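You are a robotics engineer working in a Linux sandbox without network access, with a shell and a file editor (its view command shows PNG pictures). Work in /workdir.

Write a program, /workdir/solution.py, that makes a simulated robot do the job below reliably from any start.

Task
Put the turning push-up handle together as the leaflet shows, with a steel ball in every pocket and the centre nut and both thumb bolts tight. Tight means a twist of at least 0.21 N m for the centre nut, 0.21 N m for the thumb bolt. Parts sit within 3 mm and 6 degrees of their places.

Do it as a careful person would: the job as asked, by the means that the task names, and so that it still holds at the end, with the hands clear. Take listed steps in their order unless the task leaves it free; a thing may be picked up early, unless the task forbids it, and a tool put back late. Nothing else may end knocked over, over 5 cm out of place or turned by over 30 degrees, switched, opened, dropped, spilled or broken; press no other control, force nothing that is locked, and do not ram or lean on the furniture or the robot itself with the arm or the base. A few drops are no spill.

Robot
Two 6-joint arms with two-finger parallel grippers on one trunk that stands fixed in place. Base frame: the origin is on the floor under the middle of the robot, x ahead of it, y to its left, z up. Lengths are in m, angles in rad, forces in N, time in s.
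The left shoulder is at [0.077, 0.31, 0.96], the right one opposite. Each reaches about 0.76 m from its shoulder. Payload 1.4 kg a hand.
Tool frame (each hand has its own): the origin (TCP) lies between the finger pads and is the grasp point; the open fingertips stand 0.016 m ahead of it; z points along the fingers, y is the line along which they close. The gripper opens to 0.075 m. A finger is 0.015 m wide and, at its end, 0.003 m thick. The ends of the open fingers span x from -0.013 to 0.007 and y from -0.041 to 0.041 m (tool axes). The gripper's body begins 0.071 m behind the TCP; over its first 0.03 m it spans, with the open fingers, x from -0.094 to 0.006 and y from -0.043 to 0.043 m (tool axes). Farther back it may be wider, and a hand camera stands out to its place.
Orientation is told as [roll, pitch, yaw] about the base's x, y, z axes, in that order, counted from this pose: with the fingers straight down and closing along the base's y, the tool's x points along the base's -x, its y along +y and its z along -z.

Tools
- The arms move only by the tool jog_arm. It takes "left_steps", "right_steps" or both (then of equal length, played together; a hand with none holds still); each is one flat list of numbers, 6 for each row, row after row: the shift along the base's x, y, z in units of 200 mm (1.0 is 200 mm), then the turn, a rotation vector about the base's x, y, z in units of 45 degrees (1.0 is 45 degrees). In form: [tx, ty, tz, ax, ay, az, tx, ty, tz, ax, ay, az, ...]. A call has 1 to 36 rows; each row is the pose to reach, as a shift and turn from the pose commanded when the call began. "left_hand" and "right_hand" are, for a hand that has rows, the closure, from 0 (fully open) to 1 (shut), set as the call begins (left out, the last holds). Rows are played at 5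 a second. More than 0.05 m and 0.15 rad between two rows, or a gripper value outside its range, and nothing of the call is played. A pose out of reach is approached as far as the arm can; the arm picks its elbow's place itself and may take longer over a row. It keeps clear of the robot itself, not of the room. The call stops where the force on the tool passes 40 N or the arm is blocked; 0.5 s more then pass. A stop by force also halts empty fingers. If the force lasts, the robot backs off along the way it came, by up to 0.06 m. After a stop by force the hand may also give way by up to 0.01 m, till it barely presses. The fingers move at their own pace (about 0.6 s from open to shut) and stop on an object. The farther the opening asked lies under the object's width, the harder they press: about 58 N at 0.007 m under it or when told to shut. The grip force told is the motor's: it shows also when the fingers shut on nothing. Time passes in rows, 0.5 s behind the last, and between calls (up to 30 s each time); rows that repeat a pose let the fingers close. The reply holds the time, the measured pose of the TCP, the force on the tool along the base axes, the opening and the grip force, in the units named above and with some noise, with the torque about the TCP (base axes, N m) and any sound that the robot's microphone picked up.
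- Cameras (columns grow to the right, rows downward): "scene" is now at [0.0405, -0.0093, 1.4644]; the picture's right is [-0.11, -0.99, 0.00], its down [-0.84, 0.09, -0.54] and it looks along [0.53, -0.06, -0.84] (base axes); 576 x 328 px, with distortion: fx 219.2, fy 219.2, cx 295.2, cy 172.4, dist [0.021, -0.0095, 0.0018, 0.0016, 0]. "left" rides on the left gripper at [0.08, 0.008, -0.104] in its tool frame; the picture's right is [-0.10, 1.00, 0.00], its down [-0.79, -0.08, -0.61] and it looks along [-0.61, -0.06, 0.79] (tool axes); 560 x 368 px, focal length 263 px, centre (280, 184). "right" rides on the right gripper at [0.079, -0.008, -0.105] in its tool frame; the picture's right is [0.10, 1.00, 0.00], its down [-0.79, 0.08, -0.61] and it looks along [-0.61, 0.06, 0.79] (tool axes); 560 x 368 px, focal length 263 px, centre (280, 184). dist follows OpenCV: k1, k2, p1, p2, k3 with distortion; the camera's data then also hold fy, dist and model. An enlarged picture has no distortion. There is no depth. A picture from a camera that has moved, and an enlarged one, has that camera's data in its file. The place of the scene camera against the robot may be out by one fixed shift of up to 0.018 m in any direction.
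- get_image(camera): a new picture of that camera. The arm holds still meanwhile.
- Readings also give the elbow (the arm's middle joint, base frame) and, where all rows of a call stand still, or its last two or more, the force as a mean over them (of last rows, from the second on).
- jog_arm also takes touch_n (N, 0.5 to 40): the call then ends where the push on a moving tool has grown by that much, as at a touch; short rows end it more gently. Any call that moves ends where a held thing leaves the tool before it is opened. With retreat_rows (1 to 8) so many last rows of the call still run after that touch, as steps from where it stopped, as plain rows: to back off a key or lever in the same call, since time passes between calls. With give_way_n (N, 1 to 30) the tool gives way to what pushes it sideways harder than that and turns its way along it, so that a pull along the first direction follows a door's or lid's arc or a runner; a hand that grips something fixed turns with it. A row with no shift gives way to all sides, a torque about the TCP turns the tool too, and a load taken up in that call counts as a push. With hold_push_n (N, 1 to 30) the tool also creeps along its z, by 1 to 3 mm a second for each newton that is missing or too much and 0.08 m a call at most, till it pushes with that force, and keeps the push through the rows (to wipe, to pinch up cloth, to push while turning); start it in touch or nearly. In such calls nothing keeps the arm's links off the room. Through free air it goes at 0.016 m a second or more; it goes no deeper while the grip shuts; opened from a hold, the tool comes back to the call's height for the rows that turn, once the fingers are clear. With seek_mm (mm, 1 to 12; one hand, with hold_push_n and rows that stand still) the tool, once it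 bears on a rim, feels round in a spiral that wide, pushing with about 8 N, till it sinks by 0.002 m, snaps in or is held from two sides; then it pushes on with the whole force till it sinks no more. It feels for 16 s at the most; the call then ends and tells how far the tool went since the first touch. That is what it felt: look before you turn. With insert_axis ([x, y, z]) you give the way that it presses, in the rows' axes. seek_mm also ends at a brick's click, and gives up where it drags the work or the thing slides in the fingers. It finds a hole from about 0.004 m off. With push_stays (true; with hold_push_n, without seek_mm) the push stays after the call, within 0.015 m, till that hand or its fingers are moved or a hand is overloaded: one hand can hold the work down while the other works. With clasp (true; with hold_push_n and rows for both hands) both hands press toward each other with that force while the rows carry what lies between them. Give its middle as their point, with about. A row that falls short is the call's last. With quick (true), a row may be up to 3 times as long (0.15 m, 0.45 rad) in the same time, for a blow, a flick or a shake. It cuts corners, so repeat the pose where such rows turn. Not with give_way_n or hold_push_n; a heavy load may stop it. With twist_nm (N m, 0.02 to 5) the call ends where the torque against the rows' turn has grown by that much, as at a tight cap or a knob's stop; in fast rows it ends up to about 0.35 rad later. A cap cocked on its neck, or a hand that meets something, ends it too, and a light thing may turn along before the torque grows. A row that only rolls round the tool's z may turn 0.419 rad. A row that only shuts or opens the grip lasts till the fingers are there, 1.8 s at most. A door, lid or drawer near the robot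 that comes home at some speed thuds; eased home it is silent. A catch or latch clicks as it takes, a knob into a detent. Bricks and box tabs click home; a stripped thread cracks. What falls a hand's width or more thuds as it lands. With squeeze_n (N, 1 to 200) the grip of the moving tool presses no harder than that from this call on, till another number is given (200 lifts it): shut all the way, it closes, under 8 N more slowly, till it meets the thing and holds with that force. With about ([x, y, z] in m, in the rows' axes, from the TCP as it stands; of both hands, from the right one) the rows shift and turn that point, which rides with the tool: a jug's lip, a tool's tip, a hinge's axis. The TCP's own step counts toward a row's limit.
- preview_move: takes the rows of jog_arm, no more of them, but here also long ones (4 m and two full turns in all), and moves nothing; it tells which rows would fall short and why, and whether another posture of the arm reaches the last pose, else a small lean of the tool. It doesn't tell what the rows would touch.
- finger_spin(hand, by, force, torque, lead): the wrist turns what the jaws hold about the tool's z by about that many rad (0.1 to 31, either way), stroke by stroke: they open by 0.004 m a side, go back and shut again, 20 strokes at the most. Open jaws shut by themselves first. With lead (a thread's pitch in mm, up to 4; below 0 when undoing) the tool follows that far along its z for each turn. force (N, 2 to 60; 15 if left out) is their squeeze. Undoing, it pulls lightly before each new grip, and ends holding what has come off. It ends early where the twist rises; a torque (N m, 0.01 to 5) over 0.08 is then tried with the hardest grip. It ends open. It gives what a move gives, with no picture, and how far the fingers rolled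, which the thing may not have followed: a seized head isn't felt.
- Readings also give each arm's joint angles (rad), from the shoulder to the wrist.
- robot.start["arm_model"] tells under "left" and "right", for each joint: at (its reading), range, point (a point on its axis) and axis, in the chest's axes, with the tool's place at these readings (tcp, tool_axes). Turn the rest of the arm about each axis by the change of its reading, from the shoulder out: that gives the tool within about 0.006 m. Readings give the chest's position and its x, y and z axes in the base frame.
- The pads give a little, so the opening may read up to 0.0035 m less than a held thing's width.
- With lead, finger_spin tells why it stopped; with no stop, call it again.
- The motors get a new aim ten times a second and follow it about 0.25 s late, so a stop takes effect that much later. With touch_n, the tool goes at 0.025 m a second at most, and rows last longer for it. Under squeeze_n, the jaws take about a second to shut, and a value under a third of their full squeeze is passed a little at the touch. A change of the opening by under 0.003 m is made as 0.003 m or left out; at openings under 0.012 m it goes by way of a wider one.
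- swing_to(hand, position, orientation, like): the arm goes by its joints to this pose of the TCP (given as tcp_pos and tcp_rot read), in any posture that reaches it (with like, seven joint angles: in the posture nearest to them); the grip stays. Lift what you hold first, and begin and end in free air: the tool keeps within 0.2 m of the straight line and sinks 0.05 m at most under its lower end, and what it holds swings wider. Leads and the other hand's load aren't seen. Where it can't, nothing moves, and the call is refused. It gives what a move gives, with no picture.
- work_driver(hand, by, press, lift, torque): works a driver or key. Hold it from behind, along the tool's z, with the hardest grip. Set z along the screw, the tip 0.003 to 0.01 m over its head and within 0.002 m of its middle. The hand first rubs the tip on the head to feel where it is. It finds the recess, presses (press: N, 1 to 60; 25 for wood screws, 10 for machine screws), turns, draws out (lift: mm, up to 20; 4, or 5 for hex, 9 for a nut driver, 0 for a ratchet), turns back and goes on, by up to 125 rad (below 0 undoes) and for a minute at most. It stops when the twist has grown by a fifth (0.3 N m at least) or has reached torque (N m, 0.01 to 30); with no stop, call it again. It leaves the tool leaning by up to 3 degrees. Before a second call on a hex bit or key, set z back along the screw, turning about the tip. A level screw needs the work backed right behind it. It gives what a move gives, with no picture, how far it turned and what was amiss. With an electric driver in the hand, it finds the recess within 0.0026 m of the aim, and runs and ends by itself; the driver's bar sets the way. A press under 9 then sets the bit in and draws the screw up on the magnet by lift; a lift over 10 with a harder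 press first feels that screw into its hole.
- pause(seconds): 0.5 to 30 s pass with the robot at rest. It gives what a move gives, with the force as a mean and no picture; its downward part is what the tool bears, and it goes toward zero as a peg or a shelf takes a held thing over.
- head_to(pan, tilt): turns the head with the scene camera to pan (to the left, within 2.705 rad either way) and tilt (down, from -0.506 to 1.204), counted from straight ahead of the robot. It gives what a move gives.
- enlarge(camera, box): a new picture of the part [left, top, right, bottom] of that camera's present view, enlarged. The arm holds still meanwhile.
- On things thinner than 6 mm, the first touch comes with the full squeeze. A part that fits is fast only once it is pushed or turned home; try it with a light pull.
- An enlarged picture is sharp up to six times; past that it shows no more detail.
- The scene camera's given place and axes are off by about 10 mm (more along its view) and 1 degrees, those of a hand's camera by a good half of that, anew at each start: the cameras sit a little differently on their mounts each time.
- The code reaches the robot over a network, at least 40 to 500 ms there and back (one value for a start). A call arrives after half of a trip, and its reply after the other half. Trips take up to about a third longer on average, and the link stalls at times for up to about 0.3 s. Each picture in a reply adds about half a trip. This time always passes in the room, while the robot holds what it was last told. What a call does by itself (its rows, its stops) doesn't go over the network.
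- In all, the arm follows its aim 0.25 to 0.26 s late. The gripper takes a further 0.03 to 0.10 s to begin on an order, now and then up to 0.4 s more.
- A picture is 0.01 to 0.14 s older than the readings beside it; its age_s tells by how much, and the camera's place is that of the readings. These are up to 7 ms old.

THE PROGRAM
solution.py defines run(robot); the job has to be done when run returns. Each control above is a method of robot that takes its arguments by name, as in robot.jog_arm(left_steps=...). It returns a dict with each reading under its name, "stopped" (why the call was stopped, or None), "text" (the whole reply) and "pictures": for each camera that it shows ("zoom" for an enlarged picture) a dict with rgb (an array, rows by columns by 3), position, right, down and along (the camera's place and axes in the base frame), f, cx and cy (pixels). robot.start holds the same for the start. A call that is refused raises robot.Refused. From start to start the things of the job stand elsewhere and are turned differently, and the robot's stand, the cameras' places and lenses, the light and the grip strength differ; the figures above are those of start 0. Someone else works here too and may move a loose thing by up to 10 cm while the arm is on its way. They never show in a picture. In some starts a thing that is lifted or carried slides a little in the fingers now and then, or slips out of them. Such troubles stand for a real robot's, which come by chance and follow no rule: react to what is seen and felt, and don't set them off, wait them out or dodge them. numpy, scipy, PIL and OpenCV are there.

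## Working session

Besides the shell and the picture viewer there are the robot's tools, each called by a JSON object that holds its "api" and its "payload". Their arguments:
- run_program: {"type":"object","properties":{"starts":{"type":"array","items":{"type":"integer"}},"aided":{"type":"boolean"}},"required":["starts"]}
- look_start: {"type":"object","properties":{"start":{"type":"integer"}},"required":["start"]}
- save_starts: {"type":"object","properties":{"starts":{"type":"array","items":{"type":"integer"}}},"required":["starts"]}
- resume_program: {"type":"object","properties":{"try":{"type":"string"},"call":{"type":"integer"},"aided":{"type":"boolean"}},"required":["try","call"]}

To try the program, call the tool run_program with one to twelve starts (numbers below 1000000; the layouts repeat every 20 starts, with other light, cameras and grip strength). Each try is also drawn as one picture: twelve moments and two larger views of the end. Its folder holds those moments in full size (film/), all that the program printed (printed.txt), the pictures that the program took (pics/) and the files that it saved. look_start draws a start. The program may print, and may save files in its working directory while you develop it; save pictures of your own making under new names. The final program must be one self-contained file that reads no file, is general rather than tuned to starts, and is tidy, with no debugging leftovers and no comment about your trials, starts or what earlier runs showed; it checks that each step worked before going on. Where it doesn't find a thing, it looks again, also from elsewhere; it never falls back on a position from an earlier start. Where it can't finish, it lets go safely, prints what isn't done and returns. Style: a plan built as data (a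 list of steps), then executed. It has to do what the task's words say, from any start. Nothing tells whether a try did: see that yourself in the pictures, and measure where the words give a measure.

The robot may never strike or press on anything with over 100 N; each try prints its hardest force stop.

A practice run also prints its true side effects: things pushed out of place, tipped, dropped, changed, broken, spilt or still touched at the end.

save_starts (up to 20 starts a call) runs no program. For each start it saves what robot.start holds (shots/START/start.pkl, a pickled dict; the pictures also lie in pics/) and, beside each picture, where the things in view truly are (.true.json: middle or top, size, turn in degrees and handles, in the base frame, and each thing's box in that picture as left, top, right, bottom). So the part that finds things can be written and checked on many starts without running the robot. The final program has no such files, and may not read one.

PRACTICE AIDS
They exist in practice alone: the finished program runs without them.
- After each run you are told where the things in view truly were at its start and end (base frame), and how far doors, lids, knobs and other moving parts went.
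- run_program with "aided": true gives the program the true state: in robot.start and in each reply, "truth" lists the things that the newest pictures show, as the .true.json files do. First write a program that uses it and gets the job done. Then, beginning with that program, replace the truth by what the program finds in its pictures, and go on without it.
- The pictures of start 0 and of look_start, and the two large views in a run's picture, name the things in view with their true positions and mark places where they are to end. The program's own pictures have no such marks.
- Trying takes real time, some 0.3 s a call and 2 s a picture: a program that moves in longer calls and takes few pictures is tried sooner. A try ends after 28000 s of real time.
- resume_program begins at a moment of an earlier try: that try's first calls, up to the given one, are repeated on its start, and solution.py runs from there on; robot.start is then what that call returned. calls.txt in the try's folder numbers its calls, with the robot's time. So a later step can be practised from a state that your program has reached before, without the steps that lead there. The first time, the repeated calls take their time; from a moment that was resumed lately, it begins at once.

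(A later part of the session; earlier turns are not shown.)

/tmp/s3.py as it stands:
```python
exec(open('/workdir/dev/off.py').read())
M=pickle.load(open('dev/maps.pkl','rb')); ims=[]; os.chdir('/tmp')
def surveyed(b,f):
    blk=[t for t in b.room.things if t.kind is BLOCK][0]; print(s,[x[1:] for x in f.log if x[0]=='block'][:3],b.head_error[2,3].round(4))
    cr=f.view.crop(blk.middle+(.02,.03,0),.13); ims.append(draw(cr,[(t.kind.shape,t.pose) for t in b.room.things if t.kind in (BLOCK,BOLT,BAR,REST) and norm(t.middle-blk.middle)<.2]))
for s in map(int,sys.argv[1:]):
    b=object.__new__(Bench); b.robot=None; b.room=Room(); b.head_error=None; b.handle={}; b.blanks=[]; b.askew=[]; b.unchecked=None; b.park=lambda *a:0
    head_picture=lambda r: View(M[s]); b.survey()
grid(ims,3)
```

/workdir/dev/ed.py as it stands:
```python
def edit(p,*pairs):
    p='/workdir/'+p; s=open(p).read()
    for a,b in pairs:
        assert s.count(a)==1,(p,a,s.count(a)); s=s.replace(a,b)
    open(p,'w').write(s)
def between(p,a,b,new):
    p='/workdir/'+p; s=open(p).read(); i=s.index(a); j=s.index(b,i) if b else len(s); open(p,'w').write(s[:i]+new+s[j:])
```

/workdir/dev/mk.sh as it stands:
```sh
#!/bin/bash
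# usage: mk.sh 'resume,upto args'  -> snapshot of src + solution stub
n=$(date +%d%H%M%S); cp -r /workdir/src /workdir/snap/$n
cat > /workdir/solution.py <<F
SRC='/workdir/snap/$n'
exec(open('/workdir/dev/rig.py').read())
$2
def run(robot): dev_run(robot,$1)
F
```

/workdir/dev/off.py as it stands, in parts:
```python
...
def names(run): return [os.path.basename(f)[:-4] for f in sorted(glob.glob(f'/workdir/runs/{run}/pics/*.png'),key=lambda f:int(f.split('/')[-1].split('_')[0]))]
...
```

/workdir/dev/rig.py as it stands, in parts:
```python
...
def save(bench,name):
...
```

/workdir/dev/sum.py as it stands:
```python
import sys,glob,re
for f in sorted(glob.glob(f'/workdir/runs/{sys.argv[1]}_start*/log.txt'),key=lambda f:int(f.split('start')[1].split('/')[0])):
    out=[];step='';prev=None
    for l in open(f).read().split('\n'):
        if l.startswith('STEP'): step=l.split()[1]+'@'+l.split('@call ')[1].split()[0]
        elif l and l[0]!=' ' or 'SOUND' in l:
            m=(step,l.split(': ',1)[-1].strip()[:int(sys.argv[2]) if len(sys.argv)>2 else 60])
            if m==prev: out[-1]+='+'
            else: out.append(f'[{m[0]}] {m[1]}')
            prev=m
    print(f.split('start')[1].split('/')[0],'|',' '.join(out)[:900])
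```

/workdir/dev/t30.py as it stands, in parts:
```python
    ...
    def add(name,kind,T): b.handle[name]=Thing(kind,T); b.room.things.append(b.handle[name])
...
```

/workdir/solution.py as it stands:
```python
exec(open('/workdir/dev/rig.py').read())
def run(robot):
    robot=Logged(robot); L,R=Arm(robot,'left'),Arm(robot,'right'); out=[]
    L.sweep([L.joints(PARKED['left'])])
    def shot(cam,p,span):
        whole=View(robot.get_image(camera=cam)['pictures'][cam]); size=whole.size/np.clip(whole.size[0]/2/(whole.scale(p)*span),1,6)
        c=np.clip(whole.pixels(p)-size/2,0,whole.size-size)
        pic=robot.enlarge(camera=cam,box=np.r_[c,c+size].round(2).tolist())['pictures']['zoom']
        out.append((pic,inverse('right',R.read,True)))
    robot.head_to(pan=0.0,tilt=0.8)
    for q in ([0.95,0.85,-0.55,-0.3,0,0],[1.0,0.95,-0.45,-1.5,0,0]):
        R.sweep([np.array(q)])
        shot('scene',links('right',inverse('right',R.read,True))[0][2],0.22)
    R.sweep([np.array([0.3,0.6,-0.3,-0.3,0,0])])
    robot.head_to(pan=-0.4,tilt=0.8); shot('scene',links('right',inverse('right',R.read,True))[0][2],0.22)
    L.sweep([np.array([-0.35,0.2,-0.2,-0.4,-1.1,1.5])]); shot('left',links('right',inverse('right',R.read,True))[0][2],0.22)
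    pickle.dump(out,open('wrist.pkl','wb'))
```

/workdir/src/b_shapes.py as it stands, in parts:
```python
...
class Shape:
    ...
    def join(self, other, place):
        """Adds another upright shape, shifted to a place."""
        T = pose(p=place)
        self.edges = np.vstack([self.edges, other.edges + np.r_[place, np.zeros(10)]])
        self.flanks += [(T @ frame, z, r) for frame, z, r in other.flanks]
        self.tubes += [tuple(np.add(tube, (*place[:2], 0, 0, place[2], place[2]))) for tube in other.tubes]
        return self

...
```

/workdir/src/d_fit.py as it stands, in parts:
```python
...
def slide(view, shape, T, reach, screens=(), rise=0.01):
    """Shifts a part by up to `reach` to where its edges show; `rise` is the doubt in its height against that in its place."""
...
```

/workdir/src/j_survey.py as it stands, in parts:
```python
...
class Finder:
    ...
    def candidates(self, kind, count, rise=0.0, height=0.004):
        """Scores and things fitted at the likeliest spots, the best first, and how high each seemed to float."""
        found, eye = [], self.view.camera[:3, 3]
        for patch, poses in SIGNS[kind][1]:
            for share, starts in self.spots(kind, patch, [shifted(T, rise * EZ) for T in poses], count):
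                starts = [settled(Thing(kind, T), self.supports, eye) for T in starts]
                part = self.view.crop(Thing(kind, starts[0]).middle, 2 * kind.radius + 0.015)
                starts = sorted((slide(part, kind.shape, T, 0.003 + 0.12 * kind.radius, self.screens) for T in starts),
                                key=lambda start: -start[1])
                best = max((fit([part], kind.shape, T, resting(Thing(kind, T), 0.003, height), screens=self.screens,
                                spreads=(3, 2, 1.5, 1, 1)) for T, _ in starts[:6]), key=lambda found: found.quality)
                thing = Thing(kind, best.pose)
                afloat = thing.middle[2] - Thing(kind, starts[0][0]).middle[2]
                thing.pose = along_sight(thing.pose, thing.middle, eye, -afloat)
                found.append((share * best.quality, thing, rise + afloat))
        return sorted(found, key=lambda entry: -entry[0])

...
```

View /workdir/pics/m.png

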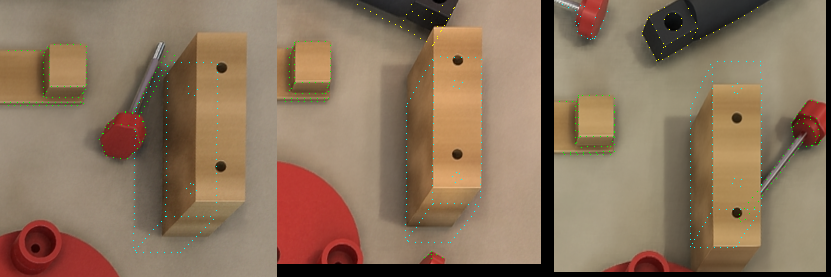

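```bash
cd /workdir; python - <<'EOF'
exec(open('/workdir/dev/ed.py').read())
edit('src/j_survey.py',('''                starts = sorted((slide(part, kind.shape, T, 0.003 + 0.12 * kind.radius, self.screens) for T in starts),
                                key=lambda start: -start[1])
''','''                reach = 0.003 + (0.6 if kind is BLOCK else 0.12) * kind.radius
                starts = sorted((slide(part, kind.shape, T, reach, self.screens) for T in starts), key=lambda start: -start[1])
'''))
EOF
sed -i 's/grid(ims,3)/grid([cv2.resize(i,(220,220)) for i in ims],5,"\/workdir\/pics\/m%s.png"%sys.argv[1])/; s/\[:3\],b.head/[:1],b.head/' /tmp/s3.py; (python /tmp/s3.py 0 1 2 3 4 5 6 7 8 9 >/tmp/o1.txt & python /tmp/s3.py 10 11 12 13 14 15 16 17 18 19 > /tmp/o2.txt; wait); cat /tmp/o1.txt /tmp/o2.txt | awk '{printf "%s %s | ",$1,$2}'; python -c "
from PIL import Image; import numpy as np
Image.fromarray(np.vstack([np.array(Image.open(f'pics/m{k}.png')) for k in (0,10)])).save('pics/m.png')"
```

```text
0 [(0.53, | 1 [(0.57, | 2 [(0.6, | 3 [(0.7, | 4 [(0.51, | 5 [(0.74, | 6 [(0.49, | 7 [(0.73, | 8 [(0.64, | 9 [(0.52, | 10 [(0.54, | 11 [(0.65, | 12 [(0.56, | 13 [(0.56, | 14 [(0.71, | 15 [(0.62, | 16 [(0.6, | 17 [(0.56, | 18 [(0.58, | 19 [(0.44, | 
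```

View /workdir/pics/m.png

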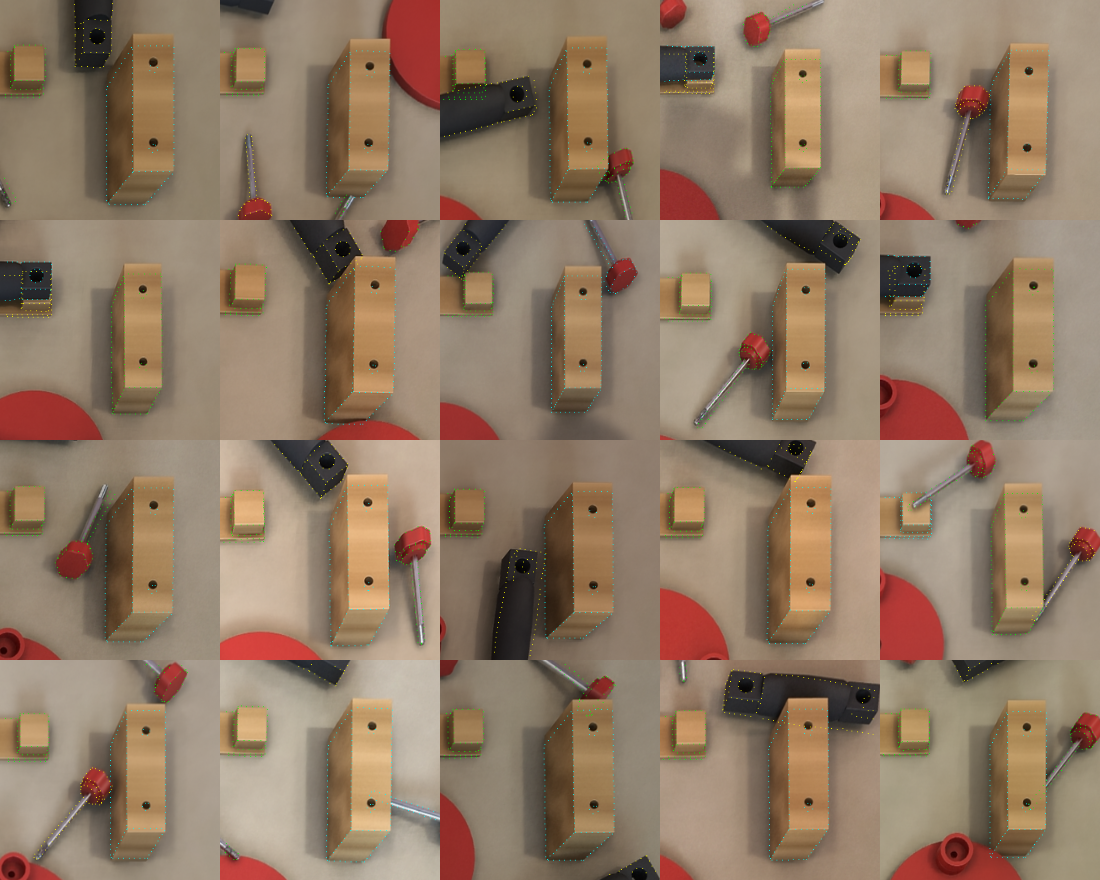

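```bash
cd /workdir; cat > dev/build.py <<'EOF'
"""build.py [out]: joins src into one file without the DEV lines and checks its names."""
import ast,builtins,glob,re,sys,symtable
text='\n\n'.join(''.join(l for l in open(f) if not l.rstrip().endswith('# DEV')).strip('\n')+'\n' for f in sorted(glob.glob('/workdir/src/*.py')))
out=sys.argv[1] if len(sys.argv)>1 else '/tmp/built.py'; open(out,'w').write(text)
tree=ast.parse(text); top=symtable.symtable(text,out,'exec'); defined={s.get_name() for s in top.get_symbols() if s.is_assigned() or s.is_imported()}
used=set()
def walk(t):
    for s in t.get_symbols():
        if s.is_referenced() and (s.is_global() or t is top):
            used.add(s.get_name())
            if s.get_name() not in defined and not hasattr(builtins,s.get_name()): print('UNDEFINED',s.get_name(),'in',t.get_name())
        if t.get_type()=='function' and s.is_local() and not s.is_referenced() and s.get_name()[0] not in '_.' and s.get_name()!='self' and not any(s.get_name() in c.get_identifiers() for c in t.get_children()): print('unused local',s.get_name(),'in',t.get_name())
    for c in t.get_children(): walk(c)
walk(top); print('unused globals',sorted(defined-used-{'run'}))
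attrs={n.attr for n in ast.walk(tree) if isinstance(n,ast.Attribute) and isinstance(n.ctx,ast.Load)}
print('unused methods',[f'{c.name}.{f.name}' for c in tree.body if isinstance(c,ast.ClassDef) for f in c.body if isinstance(f,ast.FunctionDef) and f.name not in attrs and f.name[0]!='_'])
print('unread attributes',sorted({n.attr for n in ast.walk(tree) if isinstance(n,ast.Attribute) and isinstance(n.ctx,ast.Store)}-attrs))
print(len(text.split('\n')),'lines; over 125:',sum(len(l)>125 for l in text.split('\n')))
EOF
python dev/build.py; python dev/t30.py 10 | tail -1 | cut -c100-; dev/mk.sh 'upto=99'
```

```text
unused local T in join
unused local frame in skin
unused local heights in skin
unused local gap in finger_points
unused local side in finger_points
unused local gap in hand_spheres
unused local xx in slopes
unused local xy in slopes
unused local yy in slopes
unused local strength in slopes
unused local step in sweep
unused local ignore in solids
unused local thing in screens
unused local ignore in screens
unused local fixed in solve
unused local prior in search
unused local upright in genexpr
unused local T in alike
unused local ignore in picking
unused local before in expect
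unused local grow in silhouette
unused local half in silhouette
unused local turn in rests
unused local height in rests
unused local ys in free_spots
unused local kind in loose
unused local targets in fetch
unused local rise in fetch
unused local prices in fetch
unused local lag in fit_upright
unused local across in see_uprights
unused local aside in see_uprights
unused local lag in tighten
unused globals ['tilt']
unused methods []
unread attributes []
2462 lines; over 125: 6
s120, upright l1.5[40,40], upright l1.5[40,40], bar r2.5[20,20], bolt r2.3[28,55], bolt NONE->r2.9[31,21]w0.016/0.030(5s), screw r1.6p20s60, screw l0.9p20s60
```

{"api": "run_program", "payload": {"starts": [1,2,3,4,5,6,7,8,9,10,11,13], "aided": true}}

```text
start 1: the program ran to its end; ended at 2242 s after 1117 calls; force stops 0; side effects: none; picture: runs/051_start1/film.png
truly, at the start (base frame, m): handle base middle [0.473, 0.017, 0.767], turned -85.0 degrees; steel ball middle [0.305, 0.221, 0.748], turned -96.0 degrees; steel ball middle [0.416, 0.362, 0.748], turned -96.0 degrees; steel ball middle [0.324, -0.125, 0.748], turned -92.0 degrees; steel ball middle [0.285, 0.082, 0.748], turned -141.0 degrees; steel ball middle [0.469, 0.196, 0.748], turned -98.0 degrees; steel ball middle [0.308, -0.002, 0.748], turned -70.0 degrees; bronze bush middle [0.506, 0.313, 0.753], turned -170.0 degrees; turning disc middle [0.606, -0.437, 0.753], turned 5.0 degrees; grip bar middle [0.651, -0.186, 0.756], turned -104.0 degrees; upright middle [0.515, 0.17, 0.77], turned -40.0 degrees; upright middle [0.346, 0.136, 0.77], turned 135.0 degrees; centre nut middle [0.369, 0.366, 0.748], turned -40.0 degrees; thumb bolt middle [0.464, -0.237, 0.749], turned -33.0 degrees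; thumb bolt middle [0.41, -0.312, 0.749], turned -93.0 degrees; leaflet middle [0.659, 0.158, 0.882], turned -90.0 degrees
truly, at the end (base frame, m): handle base middle [0.472, 0.017, 0.767], turned -86.0 degrees; steel ball middle [0.426, 0.041, 0.76], turned -145.0 degrees; steel ball middle [0.516, 0.045, 0.76], turned 118.0 degrees; steel ball middle [0.474, -0.035, 0.76], turned 160.0 degrees; steel ball middle [0.47, 0.069, 0.76], turned 164.0 degrees; steel ball middle [0.518, -0.007, 0.76], turned -83.0 degrees; bronze bush middle [0.471, 0.017, 0.765], turned 6.0 degrees; turning disc middle [0.472, 0.017, 0.781], turned 44.0 degrees; grip bar middle [0.472, 0.017, 0.848], turned -135.0 degrees; upright middle [0.433, -0.021, 0.815], turned -84.0 degrees; upright middle [0.512, 0.055, 0.815], turned -144.0 degrees; centre nut middle [0.472, 0.017, 0.786], turned -6.0 degrees; thumb bolt middle [0.512, 0.055, 0.826], turned 122.0 degrees; thumb bolt middle [0.432, -0.022, 0.826], turned -122.0 degrees; yellow plug middle [0.355, -0.561, 0.747], turned 1.0 degrees; green plug middle [0.427, -0.591, 0.747], turned 1.0 degrees
['DONE @call 1117 t=2915']

start 2: the program ran to its end; ended at 2277 s after 1215 calls; force stops 0; side effects: none; picture: runs/051_start2/film.png
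truly, at the start (base frame, m): handle base middle [0.455, 0.057, 0.767], turned -74.0 degrees; steel ball middle [0.47, 0.503, 0.748], turned -82.0 degrees; steel ball middle [0.352, 0.233, 0.748], turned 127.0 degrees; steel ball middle [0.594, 0.238, 0.748], turned 42.0 degrees; steel ball middle [0.399, 0.18, 0.748], turned 175.0 degrees; steel ball middle [0.525, 0.211, 0.748], turned -28.0 degrees; bronze bush middle [0.584, 0.081, 0.753], turned 44.0 degrees; turning disc middle [0.43, -0.138, 0.753], turned -87.0 degrees; grip bar middle [0.575, -0.171, 0.756], turned 105.0 degrees; upright middle [0.47, 0.439, 0.77], turned -94.0 degrees; upright middle [0.44, 0.398, 0.77], turned -174.0 degrees; centre nut middle [0.528, 0.255, 0.748], turned 0.0 degrees; thumb bolt middle [0.487, -0.33, 0.749], turned -100.0 degrees; thumb bolt middle [0.721, -0.068, 0.749], turned -22.0 degrees; yellow plug middle [0.405, -0.511, 0.747], turned 1.0 degrees; green plug middle [0.477, -0.541, 0.747], turned 1.0 degrees
truly, at the end (base frame, m): handle base middle [0.45, 0.063, 0.767], turned -82.0 degrees; steel ball middle [0.403, 0.084, 0.76], turned -125.0 degrees; steel ball middle [0.444, 0.115, 0.76], turned 104.0 degrees; steel ball middle [0.498, 0.043, 0.76], turned 7.0 degrees; steel ball middle [0.492, 0.095, 0.76], turned 100.0 degrees; steel ball middle [0.408, 0.033, 0.76], turned -14.0 degrees; bronze bush middle [0.45, 0.064, 0.765], turned 25.0 degrees; turning disc middle [0.45, 0.064, 0.781], turned -159.0 degrees; grip bar middle [0.449, 0.063, 0.848], turned 22.0 degrees; upright middle [0.501, 0.083, 0.815], turned 178.0 degrees; upright middle [0.398, 0.044, 0.815], turned 51.0 degrees; centre nut middle [0.45, 0.063, 0.786], turned -50.0 degrees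; thumb bolt middle [0.399, 0.044, 0.827], turned -67.0 degrees; thumb bolt middle [0.502, 0.083, 0.826], turned -167.0 degrees; yellow plug middle [0.405, -0.511, 0.747], turned 1.0 degrees; green plug middle [0.477, -0.541, 0.747], turned 1.0 degrees
['DONE @call 1215 t=2932']

start 3: the program ran to its end; ended at 2137 s after 1001 calls; force stops 0; side effects: none; picture: runs/051_start3/film.png
truly, at the start (base frame, m): handle base middle [0.368, 0.129, 0.767], turned -90.0 degrees; steel ball middle [0.298, 0.262, 0.756], turned 84.0 degrees; steel ball middle [0.251, 0.435, 0.748], turned 105.0 degrees; steel ball middle [0.4, 0.377, 0.748], turned -120.0 degrees; steel ball middle [0.419, 0.322, 0.748], turned -3.0 degrees; steel ball middle [0.249, 0.176, 0.748], turned 32.0 degrees; steel ball middle [0.312, 0.465, 0.748], turned 2.0 degrees; bronze bush middle [0.21, 0.368, 0.753], turned 129.0 degrees; turning disc middle [0.292, -0.083, 0.753], turned -123.0 degrees; grip bar middle [0.47, -0.075, 0.762], turned -90.0 degrees; upright middle [0.425, 0.447, 0.77], turned 93.0 degrees; upright middle [0.267, 0.538, 0.77], turned -157.0 degrees; centre nut middle [0.375, 0.258, 0.748], turned -149.0 degrees; thumb bolt middle [0.528, -0.226, 0.749], turned 12.0 degrees; thumb bolt middle [0.563, -0.086, 0.749], turned -9.0 degrees; leaflet middle [0.561, 0.275, 0.882], turned -91.0 degrees
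truly, at the end (base frame, m): handle base middle [0.366, 0.132, 0.767], turned -94.0 degrees; steel ball middle [0.409, 0.101, 0.76], turned -15.0 degrees; steel ball middle [0.318, 0.11, 0.76], turned 25.0 degrees; steel ball middle [0.324, 0.162, 0.76], turned -173.0 degrees; steel ball middle [0.361, 0.08, 0.76], turned -121.0 degrees; steel ball middle [0.414, 0.154, 0.76], turned 34.0 degrees; steel ball middle [0.371, 0.184, 0.76], turned -59.0 degrees; turning disc middle [0.366, 0.132, 0.781], turned -139.0 degrees; grip bar middle [0.364, 0.132, 0.848], turned -139.0 degrees; upright middle [0.407, 0.167, 0.816], turned -16.0 degrees; upright middle [0.323, 0.096, 0.815], turned -174.0 degrees; centre nut middle [0.366, 0.132, 0.786], turned -172.0 degrees; thumb bolt middle [0.324, 0.096, 0.828], turned 122.0 degrees; thumb bolt middle [0.408, 0.168, 0.826], turned -115.0 degrees; yellow plug middle [0.255, -0.461, 0.747], turned 1.0 degrees; green plug middle [0.327, -0.491, 0.747], turned 1.0 degrees
["put the bush on the stud: the bush isn't where it was seen", "put the bush on the stud: the bush isn't where it was seen", 'DONE @call 1001 t=2573']

start 4: the program ran to its end; ended at 2161 s after 1068 calls; force stops 0; side effects: none; picture: runs/051_start4/film.png
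truly, at the start (base frame, m): handle base middle [0.458, 0.072, 0.767], turned -89.0 degrees; steel ball middle [0.3, 0.223, 0.748], turned 115.0 degrees; steel ball middle [0.467, 0.223, 0.748], turned 162.0 degrees; steel ball middle [0.4, 0.445, 0.748], turned 85.0 degrees; steel ball middle [0.535, 0.186, 0.748], turned -158.0 degrees; steel ball middle [0.383, 0.478, 0.748], turned -5.0 degrees; steel ball middle [0.368, 0.405, 0.748], turned 80.0 degrees; bronze bush middle [0.331, 0.032, 0.753], turned 89.0 degrees; turning disc middle [0.379, -0.15, 0.753], turned -167.0 degrees; grip bar middle [0.625, -0.036, 0.756], turned 179.0 degrees; upright middle [0.521, 0.382, 0.77], turned 96.0 degrees; upright middle [0.309, 0.152, 0.77], turned 103.0 degrees; centre nut middle [0.419, 0.376, 0.748], turned -76.0 degrees; thumb bolt middle [0.509, -0.111, 0.749], turned -68.0 degrees; thumb bolt middle [0.499, -0.229, 0.749], turned -146.0 degrees; yellow plug middle [0.355, -0.511, 0.747], turned 1.0 degrees
truly, at the end (base frame, m): handle base middle [0.458, 0.079, 0.767], turned -103.0 degrees; steel ball middle [0.471, 0.129, 0.76], turned 98.0 degrees; steel ball middle [0.407, 0.065, 0.76], turned 126.0 degrees; steel ball middle [0.508, 0.093, 0.76], turned 89.0 degrees; steel ball middle [0.495, 0.042, 0.76], turned -18.0 degrees; steel ball middle [0.445, 0.028, 0.76], turned 7.0 degrees; steel ball middle [0.42, 0.115, 0.76], turned 23.0 degrees; bronze bush middle [0.458, 0.078, 0.765], turned 136.0 degrees; turning disc middle [0.458, 0.079, 0.781], turned 32.0 degrees; grip bar middle [0.459, 0.079, 0.848], turned 32.0 degrees; upright middle [0.505, 0.109, 0.815], turned 36.0 degrees; upright middle [0.412, 0.05, 0.816], turned 144.0 degrees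; centre nut middle [0.458, 0.079, 0.786], turned -69.0 degrees; thumb bolt middle [0.504, 0.108, 0.828], turned -103.0 degrees; thumb bolt middle [0.411, 0.05, 0.826], turned 123.0 degrees; yellow plug middle [0.355, -0.511, 0.747], turned 1.0 degrees
['DONE @call 1068 t=2545']

start 5: the program ran to its end; ended at 2156 s after 1203 calls; force stops 0; side effects: none; picture: runs/051_start5/film.png
truly, at the start (base frame, m): handle base middle [0.48, 0.125, 0.767], turned -90.0 degrees; steel ball middle [0.305, 0.092, 0.748], turned -60.0 degrees; steel ball middle [0.35, 0.124, 0.748], turned -32.0 degrees; steel ball middle [0.483, 0.254, 0.748], turned -52.0 degrees; steel ball middle [0.506, 0.364, 0.748], turned -176.0 degrees; steel ball middle [0.407, 0.017, 0.748], turned -102.0 degrees; steel ball middle [0.517, 0.491, 0.748], turned -18.0 degrees; bronze bush middle [0.353, 0.204, 0.753], turned 7.0 degrees; turning disc middle [0.395, -0.13, 0.753], turned -95.0 degrees; grip bar middle [0.57, -0.075, 0.762], turned -90.0 degrees; upright middle [0.385, 0.46, 0.77], turned 99.0 degrees; upright middle [0.309, 0.204, 0.77], turned 19.0 degrees; centre nut middle [0.464, 0.424, 0.748], turned 142.0 degrees; thumb bolt middle [0.673, -0.004, 0.749], turned -11.0 degrees; thumb bolt middle [0.657, -0.108, 0.749], turned 9.0 degrees; leaflet middle [0.654, 0.265, 0.882], turned -90.0 degrees
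truly, at the end (base frame, m): handle base middle [0.486, 0.127, 0.767], turned -107.0 degrees; steel ball middle [0.537, 0.137, 0.76], turned 6.0 degrees; steel ball middle [0.503, 0.176, 0.76], turned -33.0 degrees; steel ball middle [0.469, 0.077, 0.76], turned 152.0 degrees; steel ball middle [0.435, 0.117, 0.76], turned -123.0 degrees; bronze bush middle [0.486, 0.127, 0.765], turned -20.0 degrees; turning disc middle [0.487, 0.126, 0.781], turned -177.0 degrees; grip bar middle [0.487, 0.126, 0.848], turned 3.0 degrees; upright middle [0.433, 0.122, 0.815], turned -8.0 degrees; upright middle [0.542, 0.128, 0.815], turned 42.0 degrees; centre nut middle [0.486, 0.127, 0.786], turned 59.0 degrees; thumb bolt middle [0.432, 0.123, 0.826], turned 28.0 degrees; thumb bolt middle [0.542, 0.129, 0.826], turned 60.0 degrees; yellow plug middle [0.355, -0.461, 0.747], turned 1.0 degrees; green plug middle [0.427, -0.491, 0.747], turned 1.0 degrees; blue plug middle [0.463, -0.611, 0.747], turned 1.0 degrees
["tighten the second bolt: the handle's bar isn't where it was", 'DONE @call 1203 t=2789']

start 6: the program ran to its end; ended at 2570 s after 1481 calls; force stops 0; side effects: none; picture: runs/051_start6/film.png
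truly, at the start (base frame, m): handle base middle [0.495, -0.081, 0.767], turned -95.0 degrees; steel ball middle [0.35, -0.048, 0.748], turned -103.0 degrees; steel ball middle [0.555, 0.044, 0.748], turned -72.0 degrees; steel ball middle [0.422, -0.235, 0.748], turned -154.0 degrees; steel ball middle [0.509, 0.217, 0.748], turned -172.0 degrees; steel ball middle [0.468, -0.195, 0.748], turned 164.0 degrees; steel ball middle [0.555, 0.097, 0.748], turned 20.0 degrees; bronze bush middle [0.356, 0.08, 0.753], turned 154.0 degrees; turning disc middle [0.424, -0.45, 0.753], turned 61.0 degrees; grip bar middle [0.69, -0.385, 0.756], turned 31.0 degrees; upright middle [0.508, 0.068, 0.77], turned -164.0 degrees; upright middle [0.43, 0.302, 0.77], turned -71.0 degrees; centre nut middle [0.563, 0.182, 0.748], turned -37.0 degrees; thumb bolt middle [0.69, -0.505, 0.749], turned 1.0 degrees; thumb bolt middle [0.529, -0.252, 0.749], turned -53.0 degrees; pencil middle [0.42, 0.65, 0.964], turned -100.0 degrees
truly, at the end (base frame, m): handle base middle [0.495, -0.081, 0.767], turned -97.0 degrees; steel ball middle [0.536, -0.114, 0.76], turned 99.0 degrees; steel ball middle [0.487, -0.132, 0.76], turned -99.0 degrees; bronze bush middle [0.495, -0.081, 0.765], turned 106.0 degrees; turning disc middle [0.496, -0.08, 0.781], turned 86.0 degrees; grip bar middle [0.496, -0.08, 0.848], turned -93.0 degrees; upright middle [0.493, -0.135, 0.815], turned 138.0 degrees; upright middle [0.499, -0.025, 0.815], turned -154.0 degrees; centre nut middle [0.495, -0.081, 0.786], turned -62.0 degrees; thumb bolt middle [0.492, -0.135, 0.826], turned -179.0 degrees; thumb bolt middle [0.5, -0.025, 0.826], turned 49.0 degrees; pencil middle [0.42, 0.65, 0.964], turned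 -100.0 degrees; yellow plug middle [0.405, -0.661, 0.747], turned 1.0 degrees; top accessory chest drawer middle [0.465, 0.77, 0.863], slid to 0.0 (shut 0.0, open 0.375)
truly, parts that move: top accessory chest drawer slides from 0 (shut) to 375 (open) mm: 0 at the start, 0 to 0 on the way, 0 at the end
["put a ball into pocket 5: the ball isn't where it was seen", "tighten the second bolt: the handle's bar isn't where it was", 'DONE @call 1481 t=3373']

start 7: the program ran to its end; ended at 712 s after 429 calls; force stops 0; side effects: none; picture: runs/051_start7/film.png
truly, at the start (base frame, m): handle base middle [0.416, 0.116, 0.767], turned -86.0 degrees; steel ball middle [0.432, 0.268, 0.748], turned -80.0 degrees; steel ball middle [0.333, 0.275, 0.756], turned -145.0 degrees; steel ball middle [0.35, 0.437, 0.748], turned 130.0 degrees; steel ball middle [0.28, 0.045, 0.748], turned -142.0 degrees; steel ball middle [0.433, 0.388, 0.748], turned 173.0 degrees; steel ball middle [0.479, 0.318, 0.748], turned 116.0 degrees; bronze bush middle [0.281, 0.178, 0.753], turned -100.0 degrees; turning disc middle [0.331, -0.091, 0.753], turned -89.0 degrees; grip bar middle [0.596, -0.149, 0.756], turned -38.0 degrees; upright middle [0.472, 0.36, 0.77], turned 69.0 degrees; upright middle [0.474, 0.267, 0.77], turned -37.0 degrees; centre nut middle [0.416, 0.487, 0.748], turned -71.0 degrees; thumb bolt middle [0.568, -0.265, 0.749], turned -49.0 degrees; thumb bolt middle [0.316, -0.257, 0.749], turned -85.0 degrees; yellow plug middle [0.305, -0.461, 0.747], turned 1.0 degrees
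truly, at the end (base frame, m): handle base middle [0.394, 0.171, 0.767], turned -87.0 degrees; steel ball middle [0.396, 0.119, 0.76], turned -121.0 degrees; steel ball middle [0.35, 0.142, 0.76], turned -175.0 degrees; steel ball middle [0.391, 0.222, 0.76], turned 100.0 degrees; steel ball middle [0.436, 0.2, 0.76], turned -112.0 degrees; steel ball middle [0.348, 0.195, 0.76], turned 103.0 degrees; steel ball middle [0.439, 0.148, 0.76], turned 138.0 degrees; bronze bush middle [0.291, 0.181, 0.749], turned -104.0 degrees; turning disc middle [0.331, -0.091, 0.753], turned -89.0 degrees; grip bar middle [0.596, -0.149, 0.756], turned -38.0 degrees; upright middle [0.472, 0.36, 0.77], turned 69.0 degrees; upright middle [0.474, 0.267, 0.77], turned -37.0 degrees; centre nut middle [0.416, 0.487, 0.748], turned -71.0 degrees; thumb bolt middle [0.568, -0.265, 0.749], turned -49.0 degrees; thumb bolt middle [0.316, -0.257, 0.749], turned -85.0 degrees; leaflet middle [0.608, 0.264, 0.882], turned -90.0 degrees
["put the bush on the stud: the right arm didn't get through a move (out", "put the bush on the stud: the right arm didn't get through a move (out", 'FAILED 9 put the bush on the stud', "safe the right arm didn't get through a move (out of reach)"]

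start 8: the program ran to its end; ended at 2580 s after 1282 calls; force stops 0; side effects: none; picture: runs/051_start8/film.png
truly, at the start (base frame, m): handle base middle [0.53, 0.125, 0.767], turned -90.0 degrees; steel ball middle [0.385, 0.246, 0.748], turned 41.0 degrees; steel ball middle [0.477, 0.542, 0.748], turned -57.0 degrees; bronze bush middle [0.394, 0.164, 0.753], turned 142.0 degrees; turning disc middle [0.408, -0.085, 0.753], turned -76.0 degrees; grip bar middle [0.691, -0.225, 0.756], turned -125.0 degrees; upright middle [0.362, 0.441, 0.77], turned 114.0 degrees; upright middle [0.445, 0.418, 0.77], turned 177.0 degrees; centre nut middle [0.464, 0.474, 0.748], turned 172.0 degrees; thumb bolt middle [0.529, -0.165, 0.749], turned 139.0 degrees; thumb bolt middle [0.712, -0.019, 0.749], turned -126.0 degrees; yellow plug middle [0.405, -0.461, 0.747], turned 1.0 degrees; green plug middle [0.477, -0.491, 0.747], turned 1.0 degrees; pencil middle [0.42, 0.85, 0.964], turned -100.0 degrees; blue plug middle [0.513, -0.611, 0.747], turned 1.0 degrees; top accessory chest drawer middle [0.465, 0.97, 0.863], slid to 0.0 (shut 0.0, open 0.375)
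truly, at the end (base frame, m): handle base middle [0.518, 0.174, 0.767], turned -95.0 degrees; steel ball middle [0.522, 0.226, 0.76], turned -40.0 degrees; steel ball middle [0.512, 0.122, 0.76], turned -135.0 degrees; bronze bush middle [0.518, 0.174, 0.765], turned 67.0 degrees; turning disc middle [0.519, 0.174, 0.781], turned 53.0 degrees; grip bar middle [0.52, 0.175, 0.848], turned 52.0 degrees; upright middle [0.553, 0.218, 0.815], turned 57.0 degrees; upright middle [0.486, 0.131, 0.815], turned 42.0 degrees; centre nut middle [0.518, 0.174, 0.786], turned 8.0 degrees; thumb bolt middle [0.485, 0.13, 0.826], turned 35.0 degrees; thumb bolt middle [0.712, -0.019, 0.749], turned -126.0 degrees; yellow plug middle [0.405, -0.461, 0.747], turned 1.0 degrees; green plug middle [0.477, -0.491, 0.747], turned 1.0 degrees; blue plug middle [0.513, -0.611, 0.747], turned 1.0 degrees
truly, parts that move: top accessory chest drawer slides from 0 (shut) to 375 (open) mm: 0 at the start, 0 to 0 on the way, 0 at the end
["put the second bolt in: the bolt can't be taken so as to fit it", "put the second bolt in: the bolt can't be taken so as to fit it", "put the second bolt in: the bolt can't be taken so as to fit it", 'FAILED 19 put the second bolt in']

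start 9: the program ran to its end; ended at 2308 s after 1257 calls; force stops 0; side effects: none; picture: runs/051_start9/film.png
truly, at the start (base frame, m): handle base middle [0.478, -0.099, 0.767], turned -91.0 degrees; steel ball middle [0.487, 0.136, 0.748], turned 86.0 degrees; steel ball middle [0.393, 0.027, 0.748], turned -136.0 degrees; bronze bush middle [0.387, 0.222, 0.753], turned -146.0 degrees; turning disc middle [0.409, -0.32, 0.753], turned 20.0 degrees; grip bar middle [0.57, -0.275, 0.762], turned -90.0 degrees; upright middle [0.473, 0.216, 0.77], turned 80.0 degrees; upright middle [0.306, 0.213, 0.77], turned 104.0 degrees; centre nut middle [0.49, 0.08, 0.748], turned 134.0 degrees; thumb bolt middle [0.665, -0.224, 0.749], turned 164.0 degrees; thumb bolt middle [0.662, -0.422, 0.749], turned -56.0 degrees; pencil middle [0.37, 0.65, 0.964], turned -100.0 degrees; yellow plug middle [0.355, -0.661, 0.747], turned 1.0 degrees; green plug middle [0.427, -0.691, 0.747], turned 1.0 degrees; blue plug middle [0.463, -0.811, 0.747], turned 1.0 degrees; top accessory chest drawer middle [0.415, 0.77, 0.863], slid to 0.0 (shut 0.0, open 0.375)
truly, at the end (base frame, m): handle base middle [0.472, -0.096, 0.767], turned -94.0 degrees; steel ball middle [0.467, -0.148, 0.76], turned -23.0 degrees; steel ball middle [0.429, -0.066, 0.76], turned -106.0 degrees; bronze bush middle [0.472, -0.097, 0.765], turned -179.0 degrees; turning disc middle [0.473, -0.096, 0.781], turned 100.0 degrees; grip bar middle [0.472, -0.096, 0.848], turned -81.0 degrees; upright middle [0.463, -0.042, 0.815], turned 20.0 degrees; upright middle [0.481, -0.15, 0.815], turned 37.0 degrees; centre nut middle [0.472, -0.096, 0.786], turned 106.0 degrees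; thumb bolt middle [0.482, -0.15, 0.826], turned 96.0 degrees; thumb bolt middle [0.463, -0.042, 0.826], turned -132.0 degrees; pencil middle [0.37, 0.65, 0.964], turned -100.0 degrees; yellow plug middle [0.355, -0.661, 0.747], turned 1.0 degrees; top accessory chest drawer middle [0.415, 0.77, 0.863], slid to 0.0 (shut 0.0, open 0.375); green plug middle [0.427, -0.691, 0.747], turned 1.0 degrees
truly, parts that move: top accessory chest drawer slides from 0 (shut) to 375 (open) mm: 0 at the start, 0 to 0 on the way, 0 at the end
['DONE @call 1257 t=2959']

start 10: the program ran to its end; ended at 2320 s after 1194 calls; force stops 0; side effects: none; picture: runs/051_start10/film.png
truly, at the start (base frame, m): handle base middle [0.48, -0.025, 0.767], turned -90.0 degrees; steel ball middle [0.29, 0.172, 0.748], turned 173.0 degrees; steel ball middle [0.336, 0.04, 0.748], turned 17.0 degrees; steel ball middle [0.391, 0.312, 0.748], turned 170.0 degrees; steel ball middle [0.477, 0.204, 0.748], turned -116.0 degrees; steel ball middle [0.346, 0.172, 0.756], turned -14.0 degrees; steel ball middle [0.305, -0.012, 0.748], turned 50.0 degrees; bronze bush middle [0.494, 0.101, 0.753], turned -49.0 degrees; turning disc middle [0.377, -0.262, 0.753], turned 4.0 degrees; grip bar middle [0.653, -0.262, 0.756], turned 82.0 degrees; upright middle [0.344, 0.285, 0.77], turned -175.0 degrees; upright middle [0.48, 0.252, 0.77], turned 96.0 degrees; centre nut middle [0.332, -0.107, 0.748], turned 3.0 degrees; thumb bolt middle [0.607, -0.155, 0.749], turned 20.0 degrees; thumb bolt middle [0.552, -0.341, 0.749], turned -86.0 degrees; leaflet middle [0.654, 0.115, 0.882], turned -90.0 degrees
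truly, at the end (base frame, m): handle base middle [0.473, -0.025, 0.767], turned -97.0 degrees; steel ball middle [0.522, -0.006, 0.76], turned 161.0 degrees; steel ball middle [0.433, 0.007, 0.76], turned 80.0 degrees; steel ball middle [0.481, 0.026, 0.76], turned -134.0 degrees; steel ball middle [0.425, -0.045, 0.76], turned -40.0 degrees; steel ball middle [0.514, -0.057, 0.76], turned -53.0 degrees; steel ball middle [0.466, -0.077, 0.76], turned -57.0 degrees; bronze bush middle [0.474, -0.025, 0.765], turned 133.0 degrees; turning disc middle [0.473, -0.025, 0.781], turned 52.0 degrees; grip bar middle [0.475, -0.024, 0.848], turned 53.0 degrees; upright middle [0.507, 0.02, 0.815], turned -127.0 degrees; upright middle [0.441, -0.068, 0.815], turned 30.0 degrees; centre nut middle [0.473, -0.025, 0.786], turned -154.0 degrees; thumb bolt middle [0.507, 0.019, 0.828], turned -101.0 degrees; thumb bolt middle [0.44, -0.068, 0.826], turned -144.0 degrees; yellow plug middle [0.355, -0.611, 0.747], turned 1.0 degrees
["put the disc on the bush: the right arm didn't get through a move (sto", "put the bar on the uprights: the right arm didn't get through a move (", "put the second bolt in: the right arm didn't get through a move (stopp", 'DONE @call 1194 t=2978']

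start 11: the program ran to its end; ended at 2134 s after 1113 calls; force stops 0; side effects: none; picture: runs/051_start11/film.png
truly, at the start (base frame, m): handle base middle [0.531, 0.071, 0.767], turned 133.0 degrees; steel ball middle [0.495, 0.379, 0.748], turned 57.0 degrees; steel ball middle [0.404, 0.277, 0.748], turned -160.0 degrees; steel ball middle [0.558, 0.295, 0.748], turned 1.0 degrees; steel ball middle [0.498, 0.243, 0.756], turned -152.0 degrees; bronze bush middle [0.557, 0.393, 0.753], turned 150.0 degrees; turning disc middle [0.484, -0.193, 0.753], turned 76.0 degrees; upright middle [0.462, 0.43, 0.77], turned -117.0 degrees; upright middle [0.402, 0.4, 0.77], turned 50.0 degrees; centre nut middle [0.589, 0.341, 0.748], turned -129.0 degrees; thumb bolt middle [0.48, -0.345, 0.749], turned -52.0 degrees; thumb bolt middle [0.593, -0.339, 0.749], turned -136.0 degrees; pencil middle [0.47, 0.8, 0.964], turned -100.0 degrees; top accessory chest drawer middle [0.515, 0.92, 0.863], slid to 0.0 (shut 0.0, open 0.375)
truly, at the end (base frame, m): handle base middle [0.531, 0.076, 0.767], turned 135.0 degrees; steel ball middle [0.494, 0.113, 0.76], turned -115.0 degrees; steel ball middle [0.517, 0.026, 0.76], turned 27.0 degrees; turning disc middle [0.53, 0.078, 0.782], turned 28.0 degrees; grip bar middle [0.632, 0.086, 0.847], turned 161.0 degrees; upright middle [0.423, 0.096, 0.75], turned -140.0 degrees; upright middle [0.579, 0.104, 0.815], turned -107.0 degrees; centre nut middle [0.531, 0.076, 0.786], turned -160.0 degrees; thumb bolt middle [0.58, 0.103, 0.826], turned 169.0 degrees; thumb bolt middle [0.593, -0.339, 0.749], turned -136.0 degrees; yellow plug middle [0.455, -0.511, 0.747], turned 1.0 degrees; green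 plug middle [0.527, -0.541, 0.747], turned 1.0 degrees; pencil middle [0.47, 0.8, 0.964], turned -100.0 degrees
truly, parts that move: top accessory chest drawer slides from 0 (shut) to 375 (open) mm: 0 at the start, 0 to 0 on the way, 0 at the end
['tighten the first bolt: the bolt is out of reach', 'tighten the first bolt: the bolt is out of reach', 'tighten the first bolt: the bolt is out of reach', 'FAILED 18 tighten the first bolt']

start 13: the program ran to its end; ended at 2383 s after 1383 calls; force stops 0; side effects: none; picture: runs/051_start13/film.png
truly, at the start (base frame, m): handle base middle [0.474, 0.041, 0.767], turned 19.0 degrees; steel ball middle [0.468, 0.314, 0.748], turned -121.0 degrees; steel ball middle [0.46, 0.371, 0.748], turned 77.0 degrees; steel ball middle [0.506, 0.236, 0.748], turned -15.0 degrees; steel ball middle [0.562, 0.219, 0.748], turned -160.0 degrees; steel ball middle [0.333, -0.016, 0.748], turned -69.0 degrees; bronze bush middle [0.54, 0.33, 0.753], turned 102.0 degrees; turning disc middle [0.472, -0.199, 0.753], turned -104.0 degrees; grip bar middle [0.686, -0.277, 0.756], turned -115.0 degrees; upright middle [0.381, 0.362, 0.77], turned -134.0 degrees; upright middle [0.548, 0.286, 0.77], turned -138.0 degrees; centre nut middle [0.454, 0.443, 0.748], turned -41.0 degrees; thumb bolt middle [0.649, -0.14, 0.756], turned -67.0 degrees; thumb bolt middle [0.437, -0.357, 0.749], turned -113.0 degrees; top accessory chest drawer middle [0.465, 0.87, 0.863], slid to 0.0 (shut 0.0, open 0.375)
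truly, at the end (base frame, m): handle base middle [0.469, 0.047, 0.767], turned 12.0 degrees; steel ball middle [0.52, 0.057, 0.76], turned 142.0 degrees; turning disc middle [0.469, 0.046, 0.781], turned -154.0 degrees; grip bar middle [0.467, 0.046, 0.848], turned -155.0 degrees; upright middle [0.518, 0.07, 0.815], turned 47.0 degrees; upright middle [0.419, 0.023, 0.815], turned 137.0 degrees; centre nut middle [0.469, 0.047, 0.786], turned -113.0 degrees; thumb bolt middle [0.419, 0.022, 0.828], turned -4.0 degrees; thumb bolt middle [0.518, 0.07, 0.826], turned -123.0 degrees; yellow plug middle [0.405, -0.561, 0.747], turned 1.0 degrees; green plug middle [0.477, -0.591, 0.747], turned 1.0 degrees
truly, parts that move: top accessory chest drawer slides from 0 (shut) to 375 (open) mm: 0 at the start, 0 to 0 on the way, 0 at the end
["tighten the first bolt: the handle's bar isn't where it was", 'put the second bolt in: the fingers missed the bolt', 'DONE @call 1383 t=3275']
```

```bash
cd /workdir; python dev/sum.py 051 150 2>&1 | cut -c1-200 | head -120
```

```text
1 | [21@1116] DONE @call 1117 t=2915
2 | [21@1214] DONE @call 1215 t=2932
3 | [9@247] the bush isn't where it was seen+ [21@1000] DONE @call 1001 t=2573
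4 | [21@1067] DONE @call 1068 t=2545
5 | [20@1005] the handle's bar isn't where it was [21@1202] DONE @call 1203 t=2789
6 | [6@177] the ball isn't where it was seen [20@1071] the handle's bar isn't where it was [21@1480] DONE @call 1481 t=3373
7 | [1@17] the left arm could not be calibrated on the base [7@295] the ball isn't where it was seen+ [9@382] the left arm didn't get through a move (stopped in row 6 (left hand): the held thing left 
8 | [1@17] the base was moved meanwhile [16@659] the left arm didn't get through a move (stopped in row 7 (left hand): the arm was blocked (hand on something outside); the commanded pose is now the m 
9 | [21@1256] DONE @call 1257 t=2959
10 | [10@277] the right arm didn't get through a move (stopped in row 5 (right hand): the held thing left the tool; the commanded pose is now the measured one) [16@637] the right arm didn't get throug
11 | [9@241] the bush isn't where it was seen [18@817] the handle's bar isn't where it was [18@817] the bolt is out of reach+++++ [18@817] FAILED 18 tighten the first bolt
13 | [18@760] the handle's bar isn't where it was [19@1172] the fingers missed the bolt [21@1382] DONE @call 1383 t=3275
```

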